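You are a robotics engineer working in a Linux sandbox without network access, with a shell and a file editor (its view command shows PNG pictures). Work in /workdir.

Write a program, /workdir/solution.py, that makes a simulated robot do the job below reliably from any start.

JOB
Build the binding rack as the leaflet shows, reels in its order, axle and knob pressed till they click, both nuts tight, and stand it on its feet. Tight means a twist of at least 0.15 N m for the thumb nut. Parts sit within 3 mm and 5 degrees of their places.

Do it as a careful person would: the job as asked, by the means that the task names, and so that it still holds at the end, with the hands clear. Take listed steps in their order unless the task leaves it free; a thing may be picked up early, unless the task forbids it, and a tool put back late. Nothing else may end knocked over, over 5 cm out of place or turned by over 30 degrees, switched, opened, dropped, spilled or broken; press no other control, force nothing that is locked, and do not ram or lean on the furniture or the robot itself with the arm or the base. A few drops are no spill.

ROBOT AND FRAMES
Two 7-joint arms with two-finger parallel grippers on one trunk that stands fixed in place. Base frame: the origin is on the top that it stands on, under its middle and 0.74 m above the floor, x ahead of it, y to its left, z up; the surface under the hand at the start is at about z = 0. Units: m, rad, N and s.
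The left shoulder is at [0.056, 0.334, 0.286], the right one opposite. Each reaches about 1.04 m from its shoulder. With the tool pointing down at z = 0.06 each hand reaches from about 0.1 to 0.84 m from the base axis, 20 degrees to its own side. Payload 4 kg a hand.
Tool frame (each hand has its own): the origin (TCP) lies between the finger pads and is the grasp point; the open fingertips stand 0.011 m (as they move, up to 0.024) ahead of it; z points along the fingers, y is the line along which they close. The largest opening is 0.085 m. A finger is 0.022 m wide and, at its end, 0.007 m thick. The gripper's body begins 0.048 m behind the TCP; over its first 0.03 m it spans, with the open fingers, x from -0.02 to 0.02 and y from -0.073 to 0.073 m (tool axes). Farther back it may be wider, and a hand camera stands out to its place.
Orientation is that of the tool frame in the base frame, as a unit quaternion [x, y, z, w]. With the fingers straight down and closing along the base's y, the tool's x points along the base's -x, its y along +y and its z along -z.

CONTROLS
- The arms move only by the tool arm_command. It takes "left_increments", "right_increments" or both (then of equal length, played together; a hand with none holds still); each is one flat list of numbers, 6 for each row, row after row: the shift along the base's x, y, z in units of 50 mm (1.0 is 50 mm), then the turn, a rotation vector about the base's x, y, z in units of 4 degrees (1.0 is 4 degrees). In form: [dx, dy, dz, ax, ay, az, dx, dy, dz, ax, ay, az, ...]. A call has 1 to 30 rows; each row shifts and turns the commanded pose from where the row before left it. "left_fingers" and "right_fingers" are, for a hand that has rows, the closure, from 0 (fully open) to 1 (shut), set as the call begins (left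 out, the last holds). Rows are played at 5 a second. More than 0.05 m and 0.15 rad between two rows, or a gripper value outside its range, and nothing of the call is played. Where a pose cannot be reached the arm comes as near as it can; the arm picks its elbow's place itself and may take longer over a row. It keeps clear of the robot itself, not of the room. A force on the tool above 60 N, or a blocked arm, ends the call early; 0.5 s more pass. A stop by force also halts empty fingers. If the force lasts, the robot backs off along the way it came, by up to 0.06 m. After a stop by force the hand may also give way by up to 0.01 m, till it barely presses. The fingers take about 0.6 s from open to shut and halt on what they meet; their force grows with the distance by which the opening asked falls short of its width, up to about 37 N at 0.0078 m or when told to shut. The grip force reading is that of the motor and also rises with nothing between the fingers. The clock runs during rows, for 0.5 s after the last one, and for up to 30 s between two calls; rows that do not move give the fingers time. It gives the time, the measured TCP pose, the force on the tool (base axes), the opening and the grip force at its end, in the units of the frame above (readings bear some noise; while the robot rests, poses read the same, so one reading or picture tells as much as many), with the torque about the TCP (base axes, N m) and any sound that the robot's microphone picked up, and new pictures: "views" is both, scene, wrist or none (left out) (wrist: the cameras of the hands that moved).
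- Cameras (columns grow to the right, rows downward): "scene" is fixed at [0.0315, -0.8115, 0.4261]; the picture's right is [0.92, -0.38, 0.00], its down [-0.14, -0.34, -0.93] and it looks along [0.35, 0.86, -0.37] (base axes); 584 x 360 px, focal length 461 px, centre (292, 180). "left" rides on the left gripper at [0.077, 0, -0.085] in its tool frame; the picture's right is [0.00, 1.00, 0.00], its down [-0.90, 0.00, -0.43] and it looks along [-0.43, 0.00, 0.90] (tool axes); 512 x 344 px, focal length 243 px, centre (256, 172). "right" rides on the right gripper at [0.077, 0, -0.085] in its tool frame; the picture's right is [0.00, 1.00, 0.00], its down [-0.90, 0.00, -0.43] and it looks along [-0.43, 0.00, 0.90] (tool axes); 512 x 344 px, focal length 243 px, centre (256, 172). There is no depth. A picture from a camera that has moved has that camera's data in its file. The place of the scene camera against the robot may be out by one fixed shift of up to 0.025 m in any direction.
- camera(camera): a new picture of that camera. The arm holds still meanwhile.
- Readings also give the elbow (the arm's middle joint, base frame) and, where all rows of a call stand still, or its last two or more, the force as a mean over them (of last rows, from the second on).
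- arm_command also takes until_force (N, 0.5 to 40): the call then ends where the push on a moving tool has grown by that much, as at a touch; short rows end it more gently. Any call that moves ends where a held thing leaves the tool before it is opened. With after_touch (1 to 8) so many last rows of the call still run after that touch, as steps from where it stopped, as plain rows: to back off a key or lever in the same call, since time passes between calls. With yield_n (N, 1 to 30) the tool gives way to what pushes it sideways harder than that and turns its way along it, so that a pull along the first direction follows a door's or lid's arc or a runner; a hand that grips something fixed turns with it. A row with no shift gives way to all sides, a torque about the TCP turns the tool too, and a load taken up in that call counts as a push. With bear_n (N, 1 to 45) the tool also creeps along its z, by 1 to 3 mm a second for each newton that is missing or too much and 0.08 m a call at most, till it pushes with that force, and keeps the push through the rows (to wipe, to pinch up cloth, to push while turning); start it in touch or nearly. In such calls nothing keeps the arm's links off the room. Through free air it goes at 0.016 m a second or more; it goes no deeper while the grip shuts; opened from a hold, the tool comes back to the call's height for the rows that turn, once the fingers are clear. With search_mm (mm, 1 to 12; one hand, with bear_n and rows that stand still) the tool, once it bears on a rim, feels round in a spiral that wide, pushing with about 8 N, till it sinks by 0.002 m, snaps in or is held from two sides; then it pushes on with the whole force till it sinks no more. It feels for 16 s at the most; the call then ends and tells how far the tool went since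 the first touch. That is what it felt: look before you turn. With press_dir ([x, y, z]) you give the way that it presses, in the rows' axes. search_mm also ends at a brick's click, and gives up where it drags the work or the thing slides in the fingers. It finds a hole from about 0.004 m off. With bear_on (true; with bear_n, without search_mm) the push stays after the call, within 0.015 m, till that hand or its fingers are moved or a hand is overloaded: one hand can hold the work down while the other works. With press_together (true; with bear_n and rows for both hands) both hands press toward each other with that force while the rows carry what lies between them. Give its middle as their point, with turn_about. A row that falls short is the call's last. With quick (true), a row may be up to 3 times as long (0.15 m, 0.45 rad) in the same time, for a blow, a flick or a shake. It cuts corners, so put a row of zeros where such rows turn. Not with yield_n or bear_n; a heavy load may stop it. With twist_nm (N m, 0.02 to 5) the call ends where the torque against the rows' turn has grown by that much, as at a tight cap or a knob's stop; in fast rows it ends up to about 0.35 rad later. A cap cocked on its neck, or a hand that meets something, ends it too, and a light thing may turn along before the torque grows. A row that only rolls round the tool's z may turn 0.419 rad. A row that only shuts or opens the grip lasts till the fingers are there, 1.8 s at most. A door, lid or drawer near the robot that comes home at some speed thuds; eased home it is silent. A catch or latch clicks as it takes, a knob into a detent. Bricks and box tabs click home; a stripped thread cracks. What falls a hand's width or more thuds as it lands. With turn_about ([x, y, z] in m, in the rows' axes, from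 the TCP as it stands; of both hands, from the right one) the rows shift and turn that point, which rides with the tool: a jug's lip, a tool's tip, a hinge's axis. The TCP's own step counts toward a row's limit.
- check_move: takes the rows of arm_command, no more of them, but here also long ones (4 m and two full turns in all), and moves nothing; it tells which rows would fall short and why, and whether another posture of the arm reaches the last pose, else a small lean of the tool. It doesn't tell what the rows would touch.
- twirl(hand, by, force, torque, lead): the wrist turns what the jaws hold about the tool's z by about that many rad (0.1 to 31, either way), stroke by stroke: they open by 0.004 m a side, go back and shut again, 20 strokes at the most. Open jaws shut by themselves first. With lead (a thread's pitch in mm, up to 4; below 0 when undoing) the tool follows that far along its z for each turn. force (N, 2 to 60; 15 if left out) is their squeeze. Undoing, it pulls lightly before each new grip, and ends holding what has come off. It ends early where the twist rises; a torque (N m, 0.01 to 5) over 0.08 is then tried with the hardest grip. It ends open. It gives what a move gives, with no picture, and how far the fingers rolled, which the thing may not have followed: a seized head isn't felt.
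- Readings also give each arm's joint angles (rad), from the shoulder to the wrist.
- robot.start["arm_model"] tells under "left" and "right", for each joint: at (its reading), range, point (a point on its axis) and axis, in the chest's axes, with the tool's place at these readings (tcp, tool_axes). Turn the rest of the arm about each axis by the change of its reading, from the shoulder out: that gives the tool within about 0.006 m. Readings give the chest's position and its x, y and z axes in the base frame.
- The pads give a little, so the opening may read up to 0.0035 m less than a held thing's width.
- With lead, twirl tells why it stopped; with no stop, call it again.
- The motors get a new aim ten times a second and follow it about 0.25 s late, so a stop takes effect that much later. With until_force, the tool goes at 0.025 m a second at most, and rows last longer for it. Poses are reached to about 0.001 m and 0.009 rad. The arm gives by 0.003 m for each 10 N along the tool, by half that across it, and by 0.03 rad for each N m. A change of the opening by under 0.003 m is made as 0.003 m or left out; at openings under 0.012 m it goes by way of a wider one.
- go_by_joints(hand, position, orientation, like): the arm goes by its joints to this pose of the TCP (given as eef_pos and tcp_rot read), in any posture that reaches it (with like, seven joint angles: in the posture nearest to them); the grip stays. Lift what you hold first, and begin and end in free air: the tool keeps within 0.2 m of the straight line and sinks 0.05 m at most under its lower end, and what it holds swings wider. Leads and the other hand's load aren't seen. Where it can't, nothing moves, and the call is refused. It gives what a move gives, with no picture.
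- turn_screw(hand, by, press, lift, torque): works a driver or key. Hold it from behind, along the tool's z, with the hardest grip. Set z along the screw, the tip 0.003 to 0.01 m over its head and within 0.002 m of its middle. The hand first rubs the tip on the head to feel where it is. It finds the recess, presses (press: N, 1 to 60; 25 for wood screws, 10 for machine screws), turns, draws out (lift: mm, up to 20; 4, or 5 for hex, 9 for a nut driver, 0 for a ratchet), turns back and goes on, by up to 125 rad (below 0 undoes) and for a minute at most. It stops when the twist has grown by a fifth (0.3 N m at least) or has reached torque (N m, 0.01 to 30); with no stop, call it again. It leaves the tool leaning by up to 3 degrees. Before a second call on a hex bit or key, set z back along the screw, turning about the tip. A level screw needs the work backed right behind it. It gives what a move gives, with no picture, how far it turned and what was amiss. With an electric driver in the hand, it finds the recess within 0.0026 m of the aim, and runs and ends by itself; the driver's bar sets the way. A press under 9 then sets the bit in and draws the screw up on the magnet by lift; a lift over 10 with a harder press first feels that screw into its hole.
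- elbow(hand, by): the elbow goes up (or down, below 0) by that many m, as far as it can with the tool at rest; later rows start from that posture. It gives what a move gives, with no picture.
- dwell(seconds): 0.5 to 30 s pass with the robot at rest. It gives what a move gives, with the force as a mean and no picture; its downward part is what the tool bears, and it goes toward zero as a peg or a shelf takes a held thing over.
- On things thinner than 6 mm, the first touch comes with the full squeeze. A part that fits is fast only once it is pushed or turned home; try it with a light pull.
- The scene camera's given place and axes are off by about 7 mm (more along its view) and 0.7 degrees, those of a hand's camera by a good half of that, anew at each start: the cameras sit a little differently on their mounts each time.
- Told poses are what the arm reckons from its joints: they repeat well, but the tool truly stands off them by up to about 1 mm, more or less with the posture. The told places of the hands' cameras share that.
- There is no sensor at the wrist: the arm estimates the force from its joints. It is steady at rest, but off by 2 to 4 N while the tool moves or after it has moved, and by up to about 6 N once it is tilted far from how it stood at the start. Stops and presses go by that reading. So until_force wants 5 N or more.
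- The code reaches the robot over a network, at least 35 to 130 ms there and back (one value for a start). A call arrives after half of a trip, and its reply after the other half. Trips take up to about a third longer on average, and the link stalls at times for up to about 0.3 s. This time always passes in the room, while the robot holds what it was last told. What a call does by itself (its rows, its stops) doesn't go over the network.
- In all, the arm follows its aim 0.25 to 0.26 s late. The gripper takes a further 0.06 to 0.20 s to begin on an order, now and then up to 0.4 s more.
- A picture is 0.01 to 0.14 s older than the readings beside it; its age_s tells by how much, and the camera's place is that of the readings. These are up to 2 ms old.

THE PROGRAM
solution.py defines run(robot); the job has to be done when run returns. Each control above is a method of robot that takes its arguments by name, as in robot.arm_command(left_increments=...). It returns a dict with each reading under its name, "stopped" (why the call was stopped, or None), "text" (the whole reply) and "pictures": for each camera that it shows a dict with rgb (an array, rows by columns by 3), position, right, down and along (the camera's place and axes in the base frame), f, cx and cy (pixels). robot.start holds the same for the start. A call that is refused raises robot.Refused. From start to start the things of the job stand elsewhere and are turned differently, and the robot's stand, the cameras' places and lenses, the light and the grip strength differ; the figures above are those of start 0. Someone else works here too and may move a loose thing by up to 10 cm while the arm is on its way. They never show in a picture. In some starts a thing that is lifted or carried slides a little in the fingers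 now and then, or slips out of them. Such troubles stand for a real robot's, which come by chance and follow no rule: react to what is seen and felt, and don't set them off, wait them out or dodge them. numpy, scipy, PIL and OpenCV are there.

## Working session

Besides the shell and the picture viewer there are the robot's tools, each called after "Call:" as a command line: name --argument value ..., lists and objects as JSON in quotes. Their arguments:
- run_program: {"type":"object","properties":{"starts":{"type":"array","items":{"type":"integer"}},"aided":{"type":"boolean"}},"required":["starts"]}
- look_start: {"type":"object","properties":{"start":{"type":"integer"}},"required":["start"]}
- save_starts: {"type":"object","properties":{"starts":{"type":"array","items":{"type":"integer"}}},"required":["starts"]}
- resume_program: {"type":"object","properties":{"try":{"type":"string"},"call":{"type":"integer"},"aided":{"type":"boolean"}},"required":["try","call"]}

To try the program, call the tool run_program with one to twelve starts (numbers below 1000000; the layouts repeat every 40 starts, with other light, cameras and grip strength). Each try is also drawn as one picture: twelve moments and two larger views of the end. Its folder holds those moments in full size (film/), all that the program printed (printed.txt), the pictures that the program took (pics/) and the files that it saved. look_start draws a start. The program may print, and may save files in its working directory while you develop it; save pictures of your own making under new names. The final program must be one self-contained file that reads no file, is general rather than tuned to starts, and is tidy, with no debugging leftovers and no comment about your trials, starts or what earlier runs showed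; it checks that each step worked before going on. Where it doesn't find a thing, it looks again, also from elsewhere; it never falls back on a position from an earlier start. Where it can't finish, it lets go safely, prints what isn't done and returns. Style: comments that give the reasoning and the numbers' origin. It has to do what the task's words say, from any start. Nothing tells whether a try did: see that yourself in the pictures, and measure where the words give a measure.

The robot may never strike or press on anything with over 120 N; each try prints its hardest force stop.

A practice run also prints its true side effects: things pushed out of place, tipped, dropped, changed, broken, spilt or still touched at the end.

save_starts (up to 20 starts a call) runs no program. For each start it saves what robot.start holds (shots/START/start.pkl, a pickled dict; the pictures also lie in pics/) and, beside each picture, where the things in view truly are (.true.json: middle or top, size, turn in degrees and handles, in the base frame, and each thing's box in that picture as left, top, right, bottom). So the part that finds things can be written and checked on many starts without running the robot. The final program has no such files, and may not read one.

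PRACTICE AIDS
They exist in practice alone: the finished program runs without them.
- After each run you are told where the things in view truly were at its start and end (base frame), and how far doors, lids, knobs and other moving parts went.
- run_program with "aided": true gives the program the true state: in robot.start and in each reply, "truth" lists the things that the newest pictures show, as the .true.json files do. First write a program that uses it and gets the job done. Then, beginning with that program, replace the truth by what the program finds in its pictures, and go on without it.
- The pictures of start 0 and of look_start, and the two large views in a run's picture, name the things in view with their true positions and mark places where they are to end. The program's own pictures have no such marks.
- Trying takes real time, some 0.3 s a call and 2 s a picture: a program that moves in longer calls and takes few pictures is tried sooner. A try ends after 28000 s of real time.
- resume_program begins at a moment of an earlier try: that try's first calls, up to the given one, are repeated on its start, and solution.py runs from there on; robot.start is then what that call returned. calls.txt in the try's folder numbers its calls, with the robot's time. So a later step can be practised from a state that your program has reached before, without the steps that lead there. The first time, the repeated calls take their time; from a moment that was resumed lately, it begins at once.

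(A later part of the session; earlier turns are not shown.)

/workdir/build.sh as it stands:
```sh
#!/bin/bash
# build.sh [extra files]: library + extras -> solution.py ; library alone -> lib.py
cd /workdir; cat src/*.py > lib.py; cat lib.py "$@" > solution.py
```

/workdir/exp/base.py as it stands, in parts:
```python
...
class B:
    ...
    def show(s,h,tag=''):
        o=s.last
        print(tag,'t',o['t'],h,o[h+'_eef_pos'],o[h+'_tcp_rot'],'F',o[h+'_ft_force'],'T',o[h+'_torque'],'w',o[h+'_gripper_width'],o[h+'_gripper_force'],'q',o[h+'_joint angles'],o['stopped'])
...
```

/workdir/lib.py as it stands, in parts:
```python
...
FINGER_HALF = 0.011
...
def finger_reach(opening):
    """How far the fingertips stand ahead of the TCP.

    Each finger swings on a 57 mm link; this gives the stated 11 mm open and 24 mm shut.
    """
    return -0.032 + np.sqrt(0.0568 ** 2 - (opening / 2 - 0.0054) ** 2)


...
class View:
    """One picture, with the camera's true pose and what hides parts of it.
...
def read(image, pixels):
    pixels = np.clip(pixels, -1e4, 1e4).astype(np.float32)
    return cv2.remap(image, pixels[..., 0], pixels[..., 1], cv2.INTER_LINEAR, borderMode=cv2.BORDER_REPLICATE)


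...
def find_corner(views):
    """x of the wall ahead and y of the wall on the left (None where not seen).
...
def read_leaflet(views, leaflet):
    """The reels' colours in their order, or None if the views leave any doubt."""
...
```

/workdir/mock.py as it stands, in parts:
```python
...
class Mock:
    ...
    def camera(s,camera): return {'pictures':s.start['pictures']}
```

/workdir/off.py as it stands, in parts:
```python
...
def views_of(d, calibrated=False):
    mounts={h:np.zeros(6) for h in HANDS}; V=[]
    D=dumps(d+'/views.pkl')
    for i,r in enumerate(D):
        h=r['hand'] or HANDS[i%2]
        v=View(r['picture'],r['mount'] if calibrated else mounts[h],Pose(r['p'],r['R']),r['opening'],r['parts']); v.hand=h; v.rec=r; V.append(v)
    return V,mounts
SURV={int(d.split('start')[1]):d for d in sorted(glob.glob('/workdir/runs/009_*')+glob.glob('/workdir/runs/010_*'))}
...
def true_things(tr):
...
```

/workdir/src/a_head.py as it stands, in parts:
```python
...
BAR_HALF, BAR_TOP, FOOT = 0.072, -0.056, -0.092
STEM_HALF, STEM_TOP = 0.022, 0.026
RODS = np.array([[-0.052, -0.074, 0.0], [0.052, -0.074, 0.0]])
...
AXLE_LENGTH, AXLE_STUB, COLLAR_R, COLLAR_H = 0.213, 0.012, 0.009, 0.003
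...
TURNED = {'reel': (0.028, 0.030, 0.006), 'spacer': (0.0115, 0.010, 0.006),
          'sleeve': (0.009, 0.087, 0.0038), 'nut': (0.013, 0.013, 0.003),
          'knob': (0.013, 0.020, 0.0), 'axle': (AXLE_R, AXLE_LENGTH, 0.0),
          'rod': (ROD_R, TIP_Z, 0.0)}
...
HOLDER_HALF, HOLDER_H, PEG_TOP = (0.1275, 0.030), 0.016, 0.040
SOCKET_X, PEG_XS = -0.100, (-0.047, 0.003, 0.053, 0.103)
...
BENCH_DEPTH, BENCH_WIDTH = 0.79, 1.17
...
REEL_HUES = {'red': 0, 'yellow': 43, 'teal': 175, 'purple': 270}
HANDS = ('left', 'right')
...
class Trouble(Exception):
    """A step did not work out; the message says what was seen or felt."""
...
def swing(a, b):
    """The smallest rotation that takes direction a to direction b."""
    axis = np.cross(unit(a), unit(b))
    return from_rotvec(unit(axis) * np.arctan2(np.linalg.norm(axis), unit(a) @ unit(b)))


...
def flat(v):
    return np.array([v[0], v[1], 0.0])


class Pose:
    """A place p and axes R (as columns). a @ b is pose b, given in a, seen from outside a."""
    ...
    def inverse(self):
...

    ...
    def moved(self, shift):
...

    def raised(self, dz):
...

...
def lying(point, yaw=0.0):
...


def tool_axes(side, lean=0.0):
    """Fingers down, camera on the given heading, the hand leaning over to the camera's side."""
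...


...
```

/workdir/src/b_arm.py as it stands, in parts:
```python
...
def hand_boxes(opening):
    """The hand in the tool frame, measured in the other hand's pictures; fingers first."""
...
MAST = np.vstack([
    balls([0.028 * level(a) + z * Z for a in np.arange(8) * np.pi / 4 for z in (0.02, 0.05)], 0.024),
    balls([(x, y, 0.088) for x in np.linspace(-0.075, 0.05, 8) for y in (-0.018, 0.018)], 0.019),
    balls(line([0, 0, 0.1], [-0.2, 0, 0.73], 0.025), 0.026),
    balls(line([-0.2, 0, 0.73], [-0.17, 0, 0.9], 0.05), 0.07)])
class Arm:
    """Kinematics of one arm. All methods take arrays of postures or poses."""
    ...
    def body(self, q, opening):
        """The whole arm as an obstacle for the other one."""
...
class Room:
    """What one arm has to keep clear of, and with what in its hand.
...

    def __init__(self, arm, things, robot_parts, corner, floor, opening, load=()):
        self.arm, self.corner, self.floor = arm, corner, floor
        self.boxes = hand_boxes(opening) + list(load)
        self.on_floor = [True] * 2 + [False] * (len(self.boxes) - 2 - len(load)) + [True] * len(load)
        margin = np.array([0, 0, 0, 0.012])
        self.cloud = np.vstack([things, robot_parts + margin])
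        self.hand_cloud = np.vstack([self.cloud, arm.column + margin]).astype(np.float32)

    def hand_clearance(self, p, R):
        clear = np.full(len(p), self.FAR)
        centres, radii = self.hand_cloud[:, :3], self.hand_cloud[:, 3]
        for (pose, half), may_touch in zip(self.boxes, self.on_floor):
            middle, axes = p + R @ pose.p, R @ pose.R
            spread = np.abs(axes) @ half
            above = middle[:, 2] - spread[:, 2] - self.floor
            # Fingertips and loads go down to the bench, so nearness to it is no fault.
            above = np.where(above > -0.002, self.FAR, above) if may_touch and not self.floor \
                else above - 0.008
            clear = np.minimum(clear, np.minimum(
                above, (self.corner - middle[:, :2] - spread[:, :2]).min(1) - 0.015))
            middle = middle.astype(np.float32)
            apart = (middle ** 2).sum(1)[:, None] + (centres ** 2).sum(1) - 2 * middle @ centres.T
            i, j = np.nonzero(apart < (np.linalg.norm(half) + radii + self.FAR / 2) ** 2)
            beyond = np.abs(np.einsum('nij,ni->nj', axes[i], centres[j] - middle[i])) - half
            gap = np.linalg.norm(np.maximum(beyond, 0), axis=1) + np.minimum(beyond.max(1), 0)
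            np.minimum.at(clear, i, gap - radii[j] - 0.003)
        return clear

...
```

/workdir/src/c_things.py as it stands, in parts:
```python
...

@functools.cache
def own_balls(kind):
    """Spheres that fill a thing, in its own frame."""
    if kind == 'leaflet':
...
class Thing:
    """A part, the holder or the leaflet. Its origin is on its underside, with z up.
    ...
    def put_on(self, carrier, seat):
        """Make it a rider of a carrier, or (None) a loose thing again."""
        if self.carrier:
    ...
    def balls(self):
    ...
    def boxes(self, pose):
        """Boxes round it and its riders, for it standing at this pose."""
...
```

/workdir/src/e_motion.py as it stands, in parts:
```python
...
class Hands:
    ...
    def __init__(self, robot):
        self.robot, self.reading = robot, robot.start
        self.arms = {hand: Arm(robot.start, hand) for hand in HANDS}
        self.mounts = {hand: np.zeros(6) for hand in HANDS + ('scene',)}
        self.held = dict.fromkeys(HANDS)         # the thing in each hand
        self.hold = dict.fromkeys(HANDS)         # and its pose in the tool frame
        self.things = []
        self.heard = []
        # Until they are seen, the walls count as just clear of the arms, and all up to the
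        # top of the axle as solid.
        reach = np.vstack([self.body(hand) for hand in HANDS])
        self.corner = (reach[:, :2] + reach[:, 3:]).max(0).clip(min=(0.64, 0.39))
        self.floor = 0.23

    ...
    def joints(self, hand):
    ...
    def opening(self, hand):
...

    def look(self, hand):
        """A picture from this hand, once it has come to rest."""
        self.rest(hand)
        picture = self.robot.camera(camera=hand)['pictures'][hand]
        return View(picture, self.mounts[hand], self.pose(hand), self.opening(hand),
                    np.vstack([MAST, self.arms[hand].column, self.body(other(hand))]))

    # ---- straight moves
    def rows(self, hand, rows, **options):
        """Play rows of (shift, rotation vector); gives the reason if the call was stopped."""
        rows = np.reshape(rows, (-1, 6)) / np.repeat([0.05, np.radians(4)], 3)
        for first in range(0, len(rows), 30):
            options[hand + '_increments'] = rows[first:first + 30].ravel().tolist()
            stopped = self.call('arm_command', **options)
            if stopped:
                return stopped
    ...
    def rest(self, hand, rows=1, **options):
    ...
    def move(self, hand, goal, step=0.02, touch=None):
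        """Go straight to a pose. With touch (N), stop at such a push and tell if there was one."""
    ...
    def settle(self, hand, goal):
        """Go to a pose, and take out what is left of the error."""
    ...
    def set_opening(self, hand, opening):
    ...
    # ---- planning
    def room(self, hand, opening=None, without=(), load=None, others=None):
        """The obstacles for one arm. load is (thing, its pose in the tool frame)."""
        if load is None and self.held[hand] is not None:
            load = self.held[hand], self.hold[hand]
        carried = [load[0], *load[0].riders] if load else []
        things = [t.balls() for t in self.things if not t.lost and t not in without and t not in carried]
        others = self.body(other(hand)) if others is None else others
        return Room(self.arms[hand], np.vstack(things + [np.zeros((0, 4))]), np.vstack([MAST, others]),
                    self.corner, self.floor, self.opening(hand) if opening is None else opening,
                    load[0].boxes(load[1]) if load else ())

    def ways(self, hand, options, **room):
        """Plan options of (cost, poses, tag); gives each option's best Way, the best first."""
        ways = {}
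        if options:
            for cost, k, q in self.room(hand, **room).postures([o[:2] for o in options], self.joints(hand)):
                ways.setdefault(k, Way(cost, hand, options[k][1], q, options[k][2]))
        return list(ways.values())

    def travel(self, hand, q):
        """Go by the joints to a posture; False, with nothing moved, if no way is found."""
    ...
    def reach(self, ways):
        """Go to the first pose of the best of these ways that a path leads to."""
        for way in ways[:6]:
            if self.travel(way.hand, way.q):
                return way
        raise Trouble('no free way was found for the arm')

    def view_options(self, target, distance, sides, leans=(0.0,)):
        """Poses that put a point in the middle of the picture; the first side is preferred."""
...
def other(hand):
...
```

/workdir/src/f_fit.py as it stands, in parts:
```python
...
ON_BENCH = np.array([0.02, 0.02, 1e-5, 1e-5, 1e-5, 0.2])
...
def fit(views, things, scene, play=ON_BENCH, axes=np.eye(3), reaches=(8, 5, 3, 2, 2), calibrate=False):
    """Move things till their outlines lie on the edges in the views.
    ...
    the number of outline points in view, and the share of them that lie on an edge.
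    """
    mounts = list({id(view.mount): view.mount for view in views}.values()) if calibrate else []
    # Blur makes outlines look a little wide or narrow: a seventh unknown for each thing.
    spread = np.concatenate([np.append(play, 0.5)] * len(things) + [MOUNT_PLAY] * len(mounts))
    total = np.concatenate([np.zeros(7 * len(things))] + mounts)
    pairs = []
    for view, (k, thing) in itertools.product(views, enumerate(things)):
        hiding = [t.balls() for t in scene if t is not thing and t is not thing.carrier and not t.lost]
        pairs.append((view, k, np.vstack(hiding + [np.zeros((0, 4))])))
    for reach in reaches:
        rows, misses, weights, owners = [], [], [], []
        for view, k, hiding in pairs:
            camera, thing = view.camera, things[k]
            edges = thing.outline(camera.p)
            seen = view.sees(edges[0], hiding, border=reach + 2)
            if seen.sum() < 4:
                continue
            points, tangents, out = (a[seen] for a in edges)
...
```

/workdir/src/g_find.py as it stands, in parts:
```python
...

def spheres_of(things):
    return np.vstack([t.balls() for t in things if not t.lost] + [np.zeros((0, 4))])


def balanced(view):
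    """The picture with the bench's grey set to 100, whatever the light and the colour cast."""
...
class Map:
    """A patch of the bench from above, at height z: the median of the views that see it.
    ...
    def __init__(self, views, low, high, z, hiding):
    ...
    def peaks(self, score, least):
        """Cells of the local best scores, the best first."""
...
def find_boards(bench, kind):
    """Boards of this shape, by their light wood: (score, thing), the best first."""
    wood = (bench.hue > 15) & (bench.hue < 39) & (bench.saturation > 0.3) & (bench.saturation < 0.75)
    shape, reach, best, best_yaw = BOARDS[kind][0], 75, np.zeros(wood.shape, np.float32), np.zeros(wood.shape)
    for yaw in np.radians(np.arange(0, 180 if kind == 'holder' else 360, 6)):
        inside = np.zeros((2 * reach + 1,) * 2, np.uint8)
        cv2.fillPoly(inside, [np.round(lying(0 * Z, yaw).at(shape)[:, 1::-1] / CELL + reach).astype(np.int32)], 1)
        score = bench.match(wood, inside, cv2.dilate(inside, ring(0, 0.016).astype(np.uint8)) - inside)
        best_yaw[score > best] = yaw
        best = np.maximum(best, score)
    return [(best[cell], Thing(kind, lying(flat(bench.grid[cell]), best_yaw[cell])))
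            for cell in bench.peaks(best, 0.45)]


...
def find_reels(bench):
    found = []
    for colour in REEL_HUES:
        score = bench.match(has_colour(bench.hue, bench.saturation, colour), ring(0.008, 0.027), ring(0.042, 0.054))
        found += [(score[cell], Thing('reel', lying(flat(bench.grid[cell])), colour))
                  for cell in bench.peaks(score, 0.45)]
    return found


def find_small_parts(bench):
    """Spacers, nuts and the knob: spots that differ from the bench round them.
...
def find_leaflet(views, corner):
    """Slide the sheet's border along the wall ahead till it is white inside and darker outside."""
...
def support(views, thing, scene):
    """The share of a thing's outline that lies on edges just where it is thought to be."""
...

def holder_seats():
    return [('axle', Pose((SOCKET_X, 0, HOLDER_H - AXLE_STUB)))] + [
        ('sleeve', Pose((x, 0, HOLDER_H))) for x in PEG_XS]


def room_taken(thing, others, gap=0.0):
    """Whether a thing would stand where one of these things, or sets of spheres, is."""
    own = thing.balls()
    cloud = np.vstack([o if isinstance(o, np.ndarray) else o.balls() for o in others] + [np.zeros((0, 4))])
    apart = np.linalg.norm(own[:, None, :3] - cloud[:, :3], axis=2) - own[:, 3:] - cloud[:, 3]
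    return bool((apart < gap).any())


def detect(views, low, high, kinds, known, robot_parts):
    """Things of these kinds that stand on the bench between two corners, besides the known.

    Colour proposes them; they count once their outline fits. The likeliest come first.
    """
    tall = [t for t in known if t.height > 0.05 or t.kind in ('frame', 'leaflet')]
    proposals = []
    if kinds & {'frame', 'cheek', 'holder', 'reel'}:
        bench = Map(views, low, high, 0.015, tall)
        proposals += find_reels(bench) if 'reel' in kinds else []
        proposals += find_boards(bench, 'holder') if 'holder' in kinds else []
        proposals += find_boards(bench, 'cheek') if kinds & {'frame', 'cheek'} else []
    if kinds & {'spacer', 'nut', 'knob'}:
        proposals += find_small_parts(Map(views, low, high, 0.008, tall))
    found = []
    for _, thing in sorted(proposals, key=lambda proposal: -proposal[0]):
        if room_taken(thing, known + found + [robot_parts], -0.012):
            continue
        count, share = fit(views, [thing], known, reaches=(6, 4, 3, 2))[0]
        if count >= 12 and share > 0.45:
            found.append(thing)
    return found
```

```bash
cd /workdir && python - <<'E'
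s=open('src/g_find.py').read()
s=s.replace("for cell in bench.peaks(best, 0.45)]","for cell in bench.peaks(best, 0.66)]")
s=s.replace("for cell in bench.peaks(score, 0.45)]","for cell in bench.peaks(score, 0.6)]")
i=s.index('def detect(')
s=s[:i]+'''def detect(views, low, high, kinds, known, robot_parts, least_share=0.55):
    """Things of these kinds that stand on the bench between two corners, besides the known.

    Colour proposes them; they count once their outline fits. The likeliest come first.
    """
    tall = [t for t in known if t.height > 0.05 or t.kind in ('frame', 'leaflet')]
    proposals = []
    if kinds & {'cheek', 'holder', 'reel'}:
        bench = Map(views, low, high, 0.015, tall)
        proposals += find_reels(bench) if 'reel' in kinds else []
        proposals += [found for kind in sorted(kinds & {'cheek', 'holder'}) for found in find_boards(bench, kind)]
    if kinds & {'spacer', 'nut', 'knob'}:
        proposals += find_small_parts(Map(views, low, high, 0.008, tall))
    found = {}
    for score, thing in sorted(proposals, key=lambda proposal: -proposal[0]):
        if not room_taken(thing, [*known, *found, robot_parts], -0.012):
            count, share = fit(views, [thing], known, reaches=(6, 4, 3, 2))[0]
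            if count >= 12 and share >= least_share:
                found[thing] = score * share
    return sorted(found, key=lambda thing: -found[thing])


def identify(views, corner, robot_parts):
    """All things of the job in a set of views, or None; calibrates the cameras on the way."""
    low, high = corner - (BENCH_DEPTH, BENCH_WIDTH), corner - 0.005
    leaflet = find_leaflet(views, corner)
    fit(views, [leaflet], [], reaches=(10, 6, 4))
    large = detect(views, low, high, {'reel', 'cheek', 'holder'}, [leaflet], robot_parts, least_share=0)
    if sorted(t.name for t in large) != sorted(['cheek', 'cheek', 'holder'] + [c + ' reel' for c in REEL_HUES]):
        return None
    fit(views, large, large + [leaflet], reaches=(8, 6, 4, 3), calibrate=True)
    if fit(views, [leaflet], [], play=ON_BENCH.clip(min=0.002), reaches=(5, 3, 2))[0][1] < 0.5:
        return None
    # Of the two cheeks, the frame is the one with rods.
    frame = max((t for t in large if t.kind == 'cheek'), key=lambda cheek: sum(
        support(views, Thing('rod', cheek.pose @ Pose(rod)), [leaflet]) for rod in RODS))
    frame.kind = frame.name = 'frame'
    # The holder's board looks the same both ways round; the parts on it do not.
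    holder = next(t for t in large if t.kind == 'holder')
    holder.pose = max((holder.pose @ lying(0 * Z, yaw) for yaw in (0, np.pi)), key=lambda pose: sum(
        support(views, Thing(kind, pose @ seat), [leaflet]) for kind, seat in HOLDER_SEATS))
    for kind, seat in HOLDER_SEATS:
        Thing(kind, seat).put_on(holder, seat)
    things = [leaflet] + large + holder.riders
    found = detect(views, low, high, {'spacer', 'nut', 'knob'}, things, robot_parts)
    small = [t for kind, count in SMALL_PARTS.items() for t in [t for t in found if t.kind == kind][:count]]
    if len(small) < sum(SMALL_PARTS.values()):
        return None
    fit(views, large + small, things + small, reaches=(4, 3, 2, 2), calibrate=True)
    return things + small


'''
i=s.index('def holder_seats'); j=s.index('def room_taken')
s=s[:i]+s[j:]
open('src/g_find.py','w').write(s)
s=open('src/c_things.py').read()
s=s.replace("""

@functools.cache""","""HOLDER_SEATS = [('axle', Pose((SOCKET_X, 0, HOLDER_H - AXLE_STUB)))] + [
    ('sleeve', Pose((x, 0, HOLDER_H))) for x in PEG_XS]
SMALL_PARTS = {'spacer': 5, 'nut': 2, 'knob': 1}


@functools.cache""")
open('src/c_things.py','w').write(s)

s=open('src/b_arm.py').read()
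s=s.replace("""    def __init__(self, arm, things, robot_parts, corner, floor, opening, load=()):
        self.arm, self.corner, self.floor = arm, corner, floor
        self.boxes = hand_boxes(opening) + list(load)
        self.on_floor = [True] * 2 + [False] * (len(self.boxes) - 2 - len(load)) + [True] * len(load)
        margin = np.array([0, 0, 0, 0.012])
        self.cloud = np.vstack([things, robot_parts + margin])
""","""    def __init__(self, arm, things, robot_parts, corner, floor, opening, load, mates):
        \"\"\"load is a list of boxes in the tool frame; it may touch the spheres in mates.\"\"\"
        self.arm, self.corner, self.floor = arm, corner, floor
        self.boxes = [(pose, half, k < 2, 0) for k, (pose, half) in enumerate(hand_boxes(opening))]
        self.boxes += [(pose, half, True, len(mates)) for pose, half in load]
        margin = np.array([0, 0, 0, 0.012])
        self.cloud = np.vstack([mates, things, robot_parts + margin])
""")
s=s.replace("""        centres, radii = self.hand_cloud[:, :3], self.hand_cloud[:, 3]
        for (pose, half), may_touch in zip(self.boxes, self.on_floor):
""","""        for pose, half, may_touch, skipped in self.boxes:
            centres, radii = self.hand_cloud[skipped:, :3], self.hand_cloud[skipped:, 3]
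""")
open('src/b_arm.py','w').write(s)

s=open('src/e_motion.py').read()
i=s.index("    def room(self"); j=s.index("    def ways(self")
s=s[:i]+'''    def room(self, hand, opening=None, load=None, mate=None, others=None):
        """The obstacles for one arm.

        load is (thing, its pose in the tool frame), and mate the thing that it goes onto or
        comes off. others are spheres for the other arm, if that is not where it will be.
        """
        if load is None and self.held[hand] is not None:
            load = self.held[hand], self.hold[hand]
        carried = [load[0], *load[0].riders] if load else []
        mates = [t for t in ([mate, *mate.riders] if mate else []) if t not in carried]
        return Room(self.arms[hand], spheres_of(t for t in self.things if t not in carried + mates),
                    np.vstack([MAST, self.body(other(hand)) if others is None else others]),
                    self.corner, self.floor, self.opening(hand) if opening is None else opening,
                    load[0].boxes(load[1]) if load else [], spheres_of(mates))

'''+s[j:]
open('src/e_motion.py','w').write(s)
s=open('src/g_find.py').read()
s=s.replace('''def spheres_of(things):
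    return np.vstack([t.balls() for t in things if not t.lost] + [np.zeros((0, 4))])


''','')
open('src/g_find.py','w').write(s)
s=open('src/c_things.py').read()
s+='''def spheres_of(things):
    return np.vstack([thing.balls() for thing in things] + [np.zeros((0, 4))])


'''
open('src/c_things.py','w').write(s)
s=open('src/f_fit.py').read()
s=s.replace("""        hiding = [t.balls() for t in scene if t is not thing and t is not thing.carrier and not t.lost]
        pairs.append((view, k, np.vstack(hiding + [np.zeros((0, 4))])))
""","""        pairs.append((view, k, spheres_of(t for t in scene if t not in (thing, thing.carrier) and not t.lost)))
""")
open('src/f_fit.py','w').write(s)
E
./build.sh; cat > tmp/t5.py <<'E'
from off import *
W={}
for s in SURV:
    V,M=views_of(SURV[s]); c=np.array(find_corner(V)); t0=time.process_time()
    st=pickle.load(open(SURV[s]+'/start.pkl','rb')); RP=np.vstack([MAST]+[Arm(st,h).column for h in HANDS])
    T=identify(V,c,RP)
    if T is None: print(s,'FAIL'); continue
    tr=true_things(V[-1].rec['truth'])
    err=[min(np.linalg.norm((t.pose.p-a.pose.p)[:2]) for t in T if t.kind==a.kind)*1000 for a in tr]
    print(s,''.join(t.kind[0] for t in T),np.round(err,1),'%.2f'%min(support(V,t,T) for t in T if t.kind in SMALL_PARTS),'%.1fs'%(time.process_time()-t0))
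    W[s]=(c,[(t.kind,t.colour,t.pose.p,t.pose.R) for t in T])
pickle.dump(W,open('tmp/worlds.pkl','wb'))
E
./py tmp/t5.py 2>&1 | tail -20
```

```text
0 lrrrfhrcasssssssssnnk [1.  0.8 0.7 1.1 1.  1.4 0.4 0.8 0.6 1.3 0.9 0.6 1.2 0.8 1.4 1.2] 0.90 5.4s
10 lcrrrhrfasssssssssnnk [0.4 0.3 1.4 1.  0.9 0.8 0.7 1.1 1.4 1.2 0.4 0.9 0.8 0.8 0.1 0.6] 0.85 5.3s
1 lrcrhfrrasssssssssnnk [0.7 1.7 0.5 0.8 0.1 0.4 0.5 0.3 0.5 0.6 0.8 1.4 1.1 0.8 1.5 1.2] 0.84 5.1s
12 lcrrrhfrasssssssssnnk [1.1 0.8 0.9 1.  2.3 0.8 1.5 0.8 1.2 0.8 0.9 1.7 1.6 1.5 0.9 1. ] 0.92 4.9s
13 lrrrrfchasssssssssnnk [0.3 0.7 0.5 0.6 1.  0.5 1.2 0.7 0.8 0.3 1.9 1.8 1.6 1.5 1.2 2.1] 0.88 5.1s
14 lcrrrhrfasssssssssnnk [0.  0.5 0.9 0.8 0.2 0.8 1.1 0.1 0.8 0.2 0.1 0.4 0.5 0.5 0.7 0.4] 0.91 5.4s
17 lcrrhrfrasssssssssnnk [0.4 0.1 0.7 0.8 0.3 0.5 1.  0.8 0.7 0.3 0.7 0.6 0.5 0.3 0.1 0.8] 0.82 5.5s
2 lrrrfrchasssssssssnnk [1.  1.6 0.8 0.9 0.4 1.3 1.3 1.4 1.3 1.  0.7 0.7 0.7 0.5 1.  1.1] 0.89 5.4s
22 lrrrrcfhasssssssssnnk [0.5 0.7 0.3 0.6 0.4 0.6 0.2 0.3 0.4 0.4 0.5 0.3 0.2 0.5 0.4 0.2] 0.89 5.2s
3 lrrrhcrfasssssssssnnk [0.5 1.  0.5 0.3 0.3 0.3 0.6 0.3 0.2 0.4 1.  0.2 0.6 0.9 1.1 0.6] 0.89 4.8s
4 lhrcrrfrasssssssssnnk [0.6 0.9 0.5 0.2 0.8 0.8 1.1 0.6 0.2 0.7 1.2 0.5 0.5 0.8 1.  0.3] 0.86 5.3s
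6 lfrhrrcrasssssssssnnk [1.2 1.2 1.1 0.9 1.2 1.1 1.4 1.3 0.3 1.  0.8 1.3 1.  0.8 1.1 1.1] 0.88 5.4s
7 lrrfrcrhasssssssssnnk [1.8 1.1 1.3 1.8 1.5 1.7 2.3 1.7 2.1 1.5 2.6 2.4 2.3 2.2 2.7 2.5] 0.64 5.3s
9 lhrcrfrrasssssssssnnk [0.3 0.7 0.4 0.7 1.3 1.5 1.1 1.6 0.6 1.4 1.  0.5 0.9 0.4 0.8 0.6] 0.85 5.1s
```

```bash
cd /workdir && cat > src/h_look.py <<'E'
# ------------------------------------------------------------------- keeping track of things
# A tour of the bench: hand, the point looked at, and the camera's heading in degrees. The
# headings differ widely, which is what tells a camera's mount error from a thing's place.
# The right arm goes first, since the left one may stand close by a wall not yet seen.
TOUR = [('right', (0.42, 0.10), -90), ('right', (0.18, -0.15), 0), ('right', (0.30, -0.45), 90),
        ('right', (0.48, -0.25), -135), ('left', (0.33, 0.0), 90), ('left', (0.13, 0.22), 0),
        ('left', (0.48, 0.36), -90), ('left', (0.20, 0.50), -45)]
# In the fingers a thing can slide along the pads and turn between them, but little else.
IN_HAND = np.array([0.003, 0.0005, 0.003, 0.005, 0.05, 0.005])


class Lookout(Hands):
    """Finds the things of the job, and finds them again."""

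    def __init__(self, robot):
        super().__init__(robot)
        self.order, self.homes = None, {}
        self.fixtures = np.vstack([MAST] + [arm.column for arm in self.arms.values()])

    def all(self, kind):
        return [thing for thing in self.things if thing.kind == kind]

    def look_at(self, hand, point, side, distance=0.52):
        """A view of a point on the bench from about this heading, or None if out of reach."""
        point = np.append(np.minimum(point[:2], self.corner - 0.12), 0)
        sides = side + np.radians([0, 20, -20, 40, -40, 70, -70])
        options = [(cost + 8 * more, poses, tag) for more in (0, 0.06)
                   for cost, poses, tag in self.view_options(point, distance + more, sides, (0.0, 0.25))]
        return self.look(hand) if self.reach(self.ways(hand, options)) else None

    def survey(self):
        """Find the walls and all things, read the leaflet, and calibrate the cameras."""
        views = [self.view(hand, self.robot.start['pictures'][hand]) for hand in HANDS]
        for shift in ((0, 0), (-0.06, 0.06), (0.06, -0.06)):
            for hand, point, side in TOUR:
                self.corner = np.array([old if new is None else new
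                                        for old, new in zip(self.corner, find_corner(views))])
                view = self.look_at(hand, np.add(point, shift), np.radians(side) + 8 * shift[0])
                views += [view] if view else []
            self.things = identify(views, self.corner, self.fixtures) or []
            self.order = self.things and read_leaflet(views, self.all('leaflet')[0])
            if self.order:
                break
            # Something may have been moved meanwhile, so the next tour counts alone.
            views = views[-1:]
        else:
            raise Trouble('not all parts were found, or the leaflet could not be read')
        self.floor = 0.0
        for hand, sign in zip(HANDS, (1, -1)):
            options = [(abs(y - 0.36) * 5 + abs(x - 0.27) * 5, [Pose((x, sign * y, 0.42), tool_axes(0))], None)
                       for x in (0.27, 0.33) for y in (0.24, 0.28, 0.32, 0.36)]
            self.homes[hand] = self.ways(hand, options, others=np.zeros((0, 4)))[0]

    def at_home(self, hand):
        """The arm's spheres when it is out of the other one's way."""
        return self.arms[hand].body(self.homes[hand].q, self.opening(hand))

    def go_home(self, hand):
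        if np.abs(self.joints(hand) - self.homes[hand].q).max() > 0.3 and not self.reach([self.homes[hand]]):
            raise Trouble(f'the {hand} arm found no way back')

    def measure(self, view, thing):
        """Correct the pose of a thing that stands on the bench; False if it is not there."""
        pose = thing.pose
        count, share = fit([view], [thing], self.things, reaches=(6, 4, 3, 2))[0]
        if count >= 10 and share > 0.6:
            return True
        thing.pose = pose
        return False

    def measure_hold(self, view, hand):
        """Correct the pose of the held thing in the fingers; False if it does not show."""
        thing, tool = self.held[hand], self.pose(hand)
        count, share = fit([view], [thing], [], IN_HAND, tool.R, reaches=(8, 5, 3, 2))[0]
        if count >= 8 and share > 0.6:
            self.hold[hand] = tool.inverse() @ thing.pose
            return True
        thing.pose = tool @ self.hold[hand]
        return False


E
cat > src/i_handle.py <<'E'
# ----------------------------------------------------------------------- taking and placing
# How far above a thing's underside the fingertips end.
GRIP_LOW = {'spacer': 0.0018, 'reel': 0.005, 'sleeve': 0.060, 'nut': 0.003, 'knob': 0.005,
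            'axle': 0.172, 'frame': 0.0025, 'cheek': 0.0025}
SPARE_OPENING = 0.014
TOUCH = 7.0      # N; the force reading is off by up to 4 N while the arm moves


class Grip:
    """One way for the fingers to hold a thing: the tool's pose in the thing's own frame.

    The upright through point runs through the middle of the pads' square ends.
    """

    def __init__(self, kind, lean, point=(0, 0, 0), side=0.0, width=None, low=None):
        self.lean, self.width = lean, width or 2 * TURNED[kind][0]
        R = tool_axes(side, lean)
        height = (low or GRIP_LOW[kind]) + FINGER_HALF * (np.cos(lean) + abs(np.sin(lean)))
        self.pose = Pose(point + height * Z - R[:, 2] * (finger_reach(self.width) - FINGER_HALF), R)
        self.opening = self.width + SPARE_OPENING


def grips(kind, leans):
    """Round parts are taken across; a cheek across its stem, or across one end of its bar."""
    if kind in TURNED:
        return [Grip(kind, lean) for lean in np.radians(leans)]
    stem = [((0, -0.035 if kind == 'cheek' else -0.010, 0), side, 2 * STEM_HALF) for side in (90, -90)]
    bar = [((x, RODS[0, 1], 0), side, BAR_TOP - FOOT) for x in (-0.038, 0.038) for side in (0, 180)]
    return [Grip(kind, lean, point, np.radians(side), width) for lean in np.radians(leans)
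            for point, side, width in stem + bar * (kind == 'cheek')]


def spins(kind):
    """The turns about its axis that leave a thing as it is."""
    return [lying(0 * Z, yaw) for yaw in np.radians(np.arange(0, 360, 15) if kind in TURNED else [0])]


def backward(tool):
    """The level part of the way from the fingers to the wrist."""
    return flat(-tool.R[:, 2])


class Handler(Lookout):
    """Takes things up and puts them down, looking before each touch."""

    def take_ways(self, hand, thing, grip, others=None):
        """Ways through a pose to look from, one just over the thing, and the grip."""
        options = []
        for spin in spins(thing.kind):
            at = thing.pose @ spin @ grip.pose
            near = at.raised(0.045)
            options.append((0, [near.moved(0.085 * Z + 0.05 * backward(at)), near, at], grip))
            if thing.carrier is None and abs(grip.lean) > 0.5:
                # Under something, or close by it, the hand comes in at a slant.
                near = at.moved(0.012 * Z)
                options.append((0.6, [near.moved(-0.12 * at.R[:, 2]), near, at], grip))
        return self.ways(hand, options, opening=grip.opening, load=(thing, grip.pose.inverse()),
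                         mate=thing.carrier, others=self.at_home(other(hand)) if others is None else others)

    def put_ways(self, hand, thing, grip, targets, rise, mate=None, others=None, hold=None):
        """Ways down to one of the (cost, pose) targets from rise above it, and a pose to look from."""
        hold = hold or grip.pose.inverse()
        options = []
        for (cost, target), spin in itertools.product(targets, spins(thing.kind)):
            at = target @ spin @ hold.inverse()
            near = at.raised(rise + 0.012)
            for more, back in ((0, 0.12), (0.5, 0.03)):
                options.append((cost + more, [near.moved(0.025 * Z + back * backward(at)), near, at], target))
        return self.ways(hand, options, opening=grip.opening, load=(thing, hold), mate=mate,
                         others=self.at_home(other(hand)) if others is None else others)

    def take(self, thing, ways):
        """Take a thing by the best of these ways, and lift it to that way's first pose."""
        hand, grip = ways[0].hand, ways[0].tag
        self.set_opening(hand, grip.opening)
        way = self.reach(ways)
        if not way:
            raise Trouble(f'no free way leads to the {thing.name}')
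        view, expected = self.look(hand), thing.pose
        if not self.measure(view, thing):
            thing.lost = True
            raise Trouble(f'the {thing.name} is no longer where it was')
        start, near, at = (thing.pose @ expected.inverse() @ pose for pose in way.poses)
        self.move(hand, near)
        self.move(hand, at.raised(0.012))
        if self.move(hand, at, step=0.004, touch=TOUCH + 3):
            self.move(hand, start)
            raise Trouble(f'the fingers met something beside the {thing.name}')
        self.settle(hand, at)
        self.set_opening(hand, 0)
        if abs(self.opening(hand) - grip.width) > 0.003:
            self.set_opening(hand, grip.opening)
            self.move(hand, near)
            thing.lost = True
            raise Trouble(f'the fingers did not close on the {thing.name}')
        thing.put_on(None, at @ grip.pose.inverse())
        thing.gripped = self.opening(hand)
        self.held[hand], self.hold[hand] = thing, self.pose(hand).inverse() @ thing.pose
        self.move(hand, near, step=0.012)
        self.move(hand, start)
        return hand, grip

    def tool_for(self, hand, target):
        """The tool's pose, nearest to how it stands, that has the held thing at a target."""
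        thing = self.held[hand]
        R = swing(thing.pose.R[:, 2], target.R[:, 2]) @ thing.pose.R if thing.kind in TURNED else target.R
        return Pose(target.p, R) @ self.hold[hand].inverse()

    def let_go(self, hand, carrier=None, seat=None):
        thing = self.held[hand]
        self.held[hand] = None
        self.set_opening(hand, thing.gripped + SPARE_OPENING)
        thing.put_on(carrier, seat or lying(flat(thing.pose.p), thing.pose.yaw))


E
python - <<'E'
s=open('/workdir/src/e_motion.py').read()
i=s.index("    def look(self"); j=s.index("    # ---- straight moves")
s=s[:i]+'''    def view(self, hand, picture):
        return View(picture, self.mounts[hand], self.pose(hand), self.opening(hand),
                    np.vstack([MAST, self.arms[hand].column, self.body(other(hand))]))

    def look(self, hand):
        """A picture from this hand, once it has come to rest."""
        self.rest(hand)
        return self.view(hand, self.robot.camera(camera=hand)['pictures'][hand])

'''+s[j:]
s=s.replace('''        for way in ways[:6]:
            if self.travel(way.hand, way.q):
                return way
        raise Trouble('no free way was found for the arm')
''','''        return next((way for way in ways[:6] if self.travel(way.hand, way.q)), None)
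''').replace("that a path leads to.","that a path leads to, if any.").replace("for hand in HANDS + ('scene',)}","for hand in HANDS}")
open('/workdir/src/e_motion.py','w').write(s)
E
./build.sh
cat >> off.py <<'E'
import mock
def world(s,cls):
    c,T=pickle.load(open('/workdir/tmp/worlds.pkl','rb'))[s]
    J=cls(mock.Mock(lib,s)); J.corner=c; J.floor=0.0
    J.things=[Thing(k,Pose(p,R),col) for k,col,p,R in T]
    h=J.all('holder')[0]
    for t in J.all('axle')+J.all('sleeve'): t.put_on(h,h.pose.inverse()@t.pose)
    J.order=list(REEL_HUES)
    for hand, sign in zip(HANDS, (1, -1)):
        options = [(abs(y - 0.36) * 5 + abs(x - 0.27) * 5, [Pose((x, sign * y, 0.42), tool_axes(0))], None)
                       for x in (0.27, 0.33) for y in (0.24, 0.28, 0.32, 0.36)]
        J.homes[hand] = J.ways(hand, options, others=np.zeros((0, 4)))[0]
    return J
E
cat > tmp/t7.py <<'E'
from off import *
for s in SURV:
    J=world(s,Handler); t0=time.process_time(); out=[]
    for t in J.things:
        if t.kind not in GRIP_LOW: continue
        leans={'spacer':[38],'reel':[38],'sleeve':[38]}.get(t.kind,[0])
        ok=''.join(h[0].upper() for h in HANDS if any(J.take_ways(h,t,g) for g in grips(t.kind,leans)))
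        if not ok:
            ok='('+' '.join(h[0]+str(l) for l in (-60,-40,-20,0,20,38,55) for h in HANDS if any(J.take_ways(h,t,g) for g in grips(t.kind,[l])))+' @%.2f,%.2f)'%tuple(t.pose.p[:2])
        out.append(t.kind[:2]+':'+ok)
    print(s,' '.join(sorted(out)),'%.0fs'%(time.process_time()-t0))
E
./py tmp/t7.py 2>&1 | tail -20
```

```text
0 ax:L ch:(l-60 r-60 l-40 r-40 l-20 r-20 l20 r20 l38 r38 @0.27,0.26) fr:LR kn:R nu:L nu:L re:LR re:LR re:LR re:LR sl:LR sl:LR sl:LR sl:LR sp:LR sp:LR sp:LR sp:LR sp:LR 3s
10 ax:L ch:R fr:L kn:LR nu:L nu:L re:LR re:LR re:R re:R sl:LR sl:LR sl:LR sl:LR sp:LR sp:LR sp:LR sp:LR sp:LR 2s
1 ax:L ch:L fr:LR kn:LR nu:(l-60 r-60 l-40 r-40 r20 l38 r38 @-0.04,0.27) nu:R re:LR re:LR re:LR re:LR sl:L sl:LR sl:LR sl:LR sp:L sp:LR sp:LR sp:LR sp:LR 2s
12 ax:L ch:(l-60 l-40 r-40 l-20 r-20 l20 r20 l38 @0.20,0.27) fr:LR kn:LR nu:(l-60 l-40 l38 @0.10,0.42) nu:L re:LR re:LR re:LR re:LR sl:L sl:L sl:L sl:LR sp:(l-20 r-20 l0 r0 l20 r20 @0.49,0.14) sp:LR sp:LR sp:LR sp:LR 3s
13 ax:L ch:LR fr:LR kn:R nu:(l-60 r-60 l-40 r-40 r-20 r20 l38 r38 @0.05,0.19) nu:LR re:LR re:LR re:R re:R sl:LR sl:LR sl:LR sl:LR sp:LR sp:LR sp:LR sp:LR sp:LR 3s
14 ax:L ch:(l-40 l-20 l20 l38 @0.20,0.46) fr:LR kn:R nu:(l-60 r-60 l-40 r-40 l-20 l20 l38 r38 @0.28,0.42) nu:L re:LR re:LR re:LR re:LR sl:LR sl:LR sl:LR sl:LR sp:LR sp:LR sp:LR sp:LR sp:LR 3s
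17 ax:L ch:R fr:LR kn:L nu:(l-60 r-60 l-40 r-40 l-20 r-20 l20 r20 l38 r38 @0.24,0.21) nu:LR re:LR re:LR re:LR re:LR sl:LR sl:LR sl:LR sl:LR sp:LR sp:LR sp:LR sp:LR sp:R 3s
2 ax:L ch:LR fr:LR kn:LR nu:L nu:L re:LR re:LR re:LR re:LR sl:LR sl:LR sl:LR sl:LR sp:LR sp:LR sp:LR sp:LR sp:LR 2s
22 ax:L ch:LR fr:(l-60 r-60 r-40 l-20 r-20 l20 r20 l38 r38 @0.27,0.29) kn:L nu:(l-60 r-60 l-40 r-40 l-20 l20 l38 r38 @0.26,0.41) nu:L re:LR re:LR re:LR re:LR sl:LR sl:LR sl:LR sl:LR sp:LR sp:LR sp:LR sp:LR sp:LR 3s
3 ax:L ch:(l-40 r-40 l-20 l38 r38 @0.22,0.31) fr:LR kn:L nu:(l-60 r-60 l-40 r-40 l-20 l20 l38 r38 @0.26,0.46) nu:L re:LR re:LR re:LR re:LR sl:LR sl:LR sl:LR sl:LR sp:LR sp:LR sp:LR sp:LR sp:LR 3s
4 ax:L ch:(l-60 r-60 l-40 r-40 l-20 l20 l38 r38 @0.15,0.46) fr:LR kn:LR nu:L nu:L re:LR re:LR re:LR re:LR sl:LR sl:LR sl:LR sl:LR sp:LR sp:LR sp:LR sp:LR sp:LR 2s
6 ax:L ch:R fr:(l-60 r-60 @0.19,0.36) kn:R nu:(l-60 r-60 l-40 r-40 l-20 l20 l38 r38 @0.26,0.44) nu:L re:LR re:LR re:LR re:LR sl:LR sl:LR sl:LR sl:LR sp:LR sp:LR sp:LR sp:LR sp:LR 3s
7 ax:L ch:(r-60 r-40 l-20 l20 r38 @0.15,0.46) fr:LR kn:LR nu:L nu:R re:( @0.09,0.01) re:LR re:LR re:LR sl:LR sl:LR sl:LR sl:LR sp:(r-20 l0 r0 r20 @0.12,0.08) sp:L sp:LR sp:LR sp:LR 3s
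9 ax:L ch:L fr:LR kn:R nu:(l-60 r-60 l-40 r-40 l-20 l20 l38 r38 @0.23,0.44) nu:L re:LR re:LR re:LR re:LR sl:LR sl:LR sl:LR sl:LR sp:LR sp:LR sp:LR sp:LR sp:LR 3s
```

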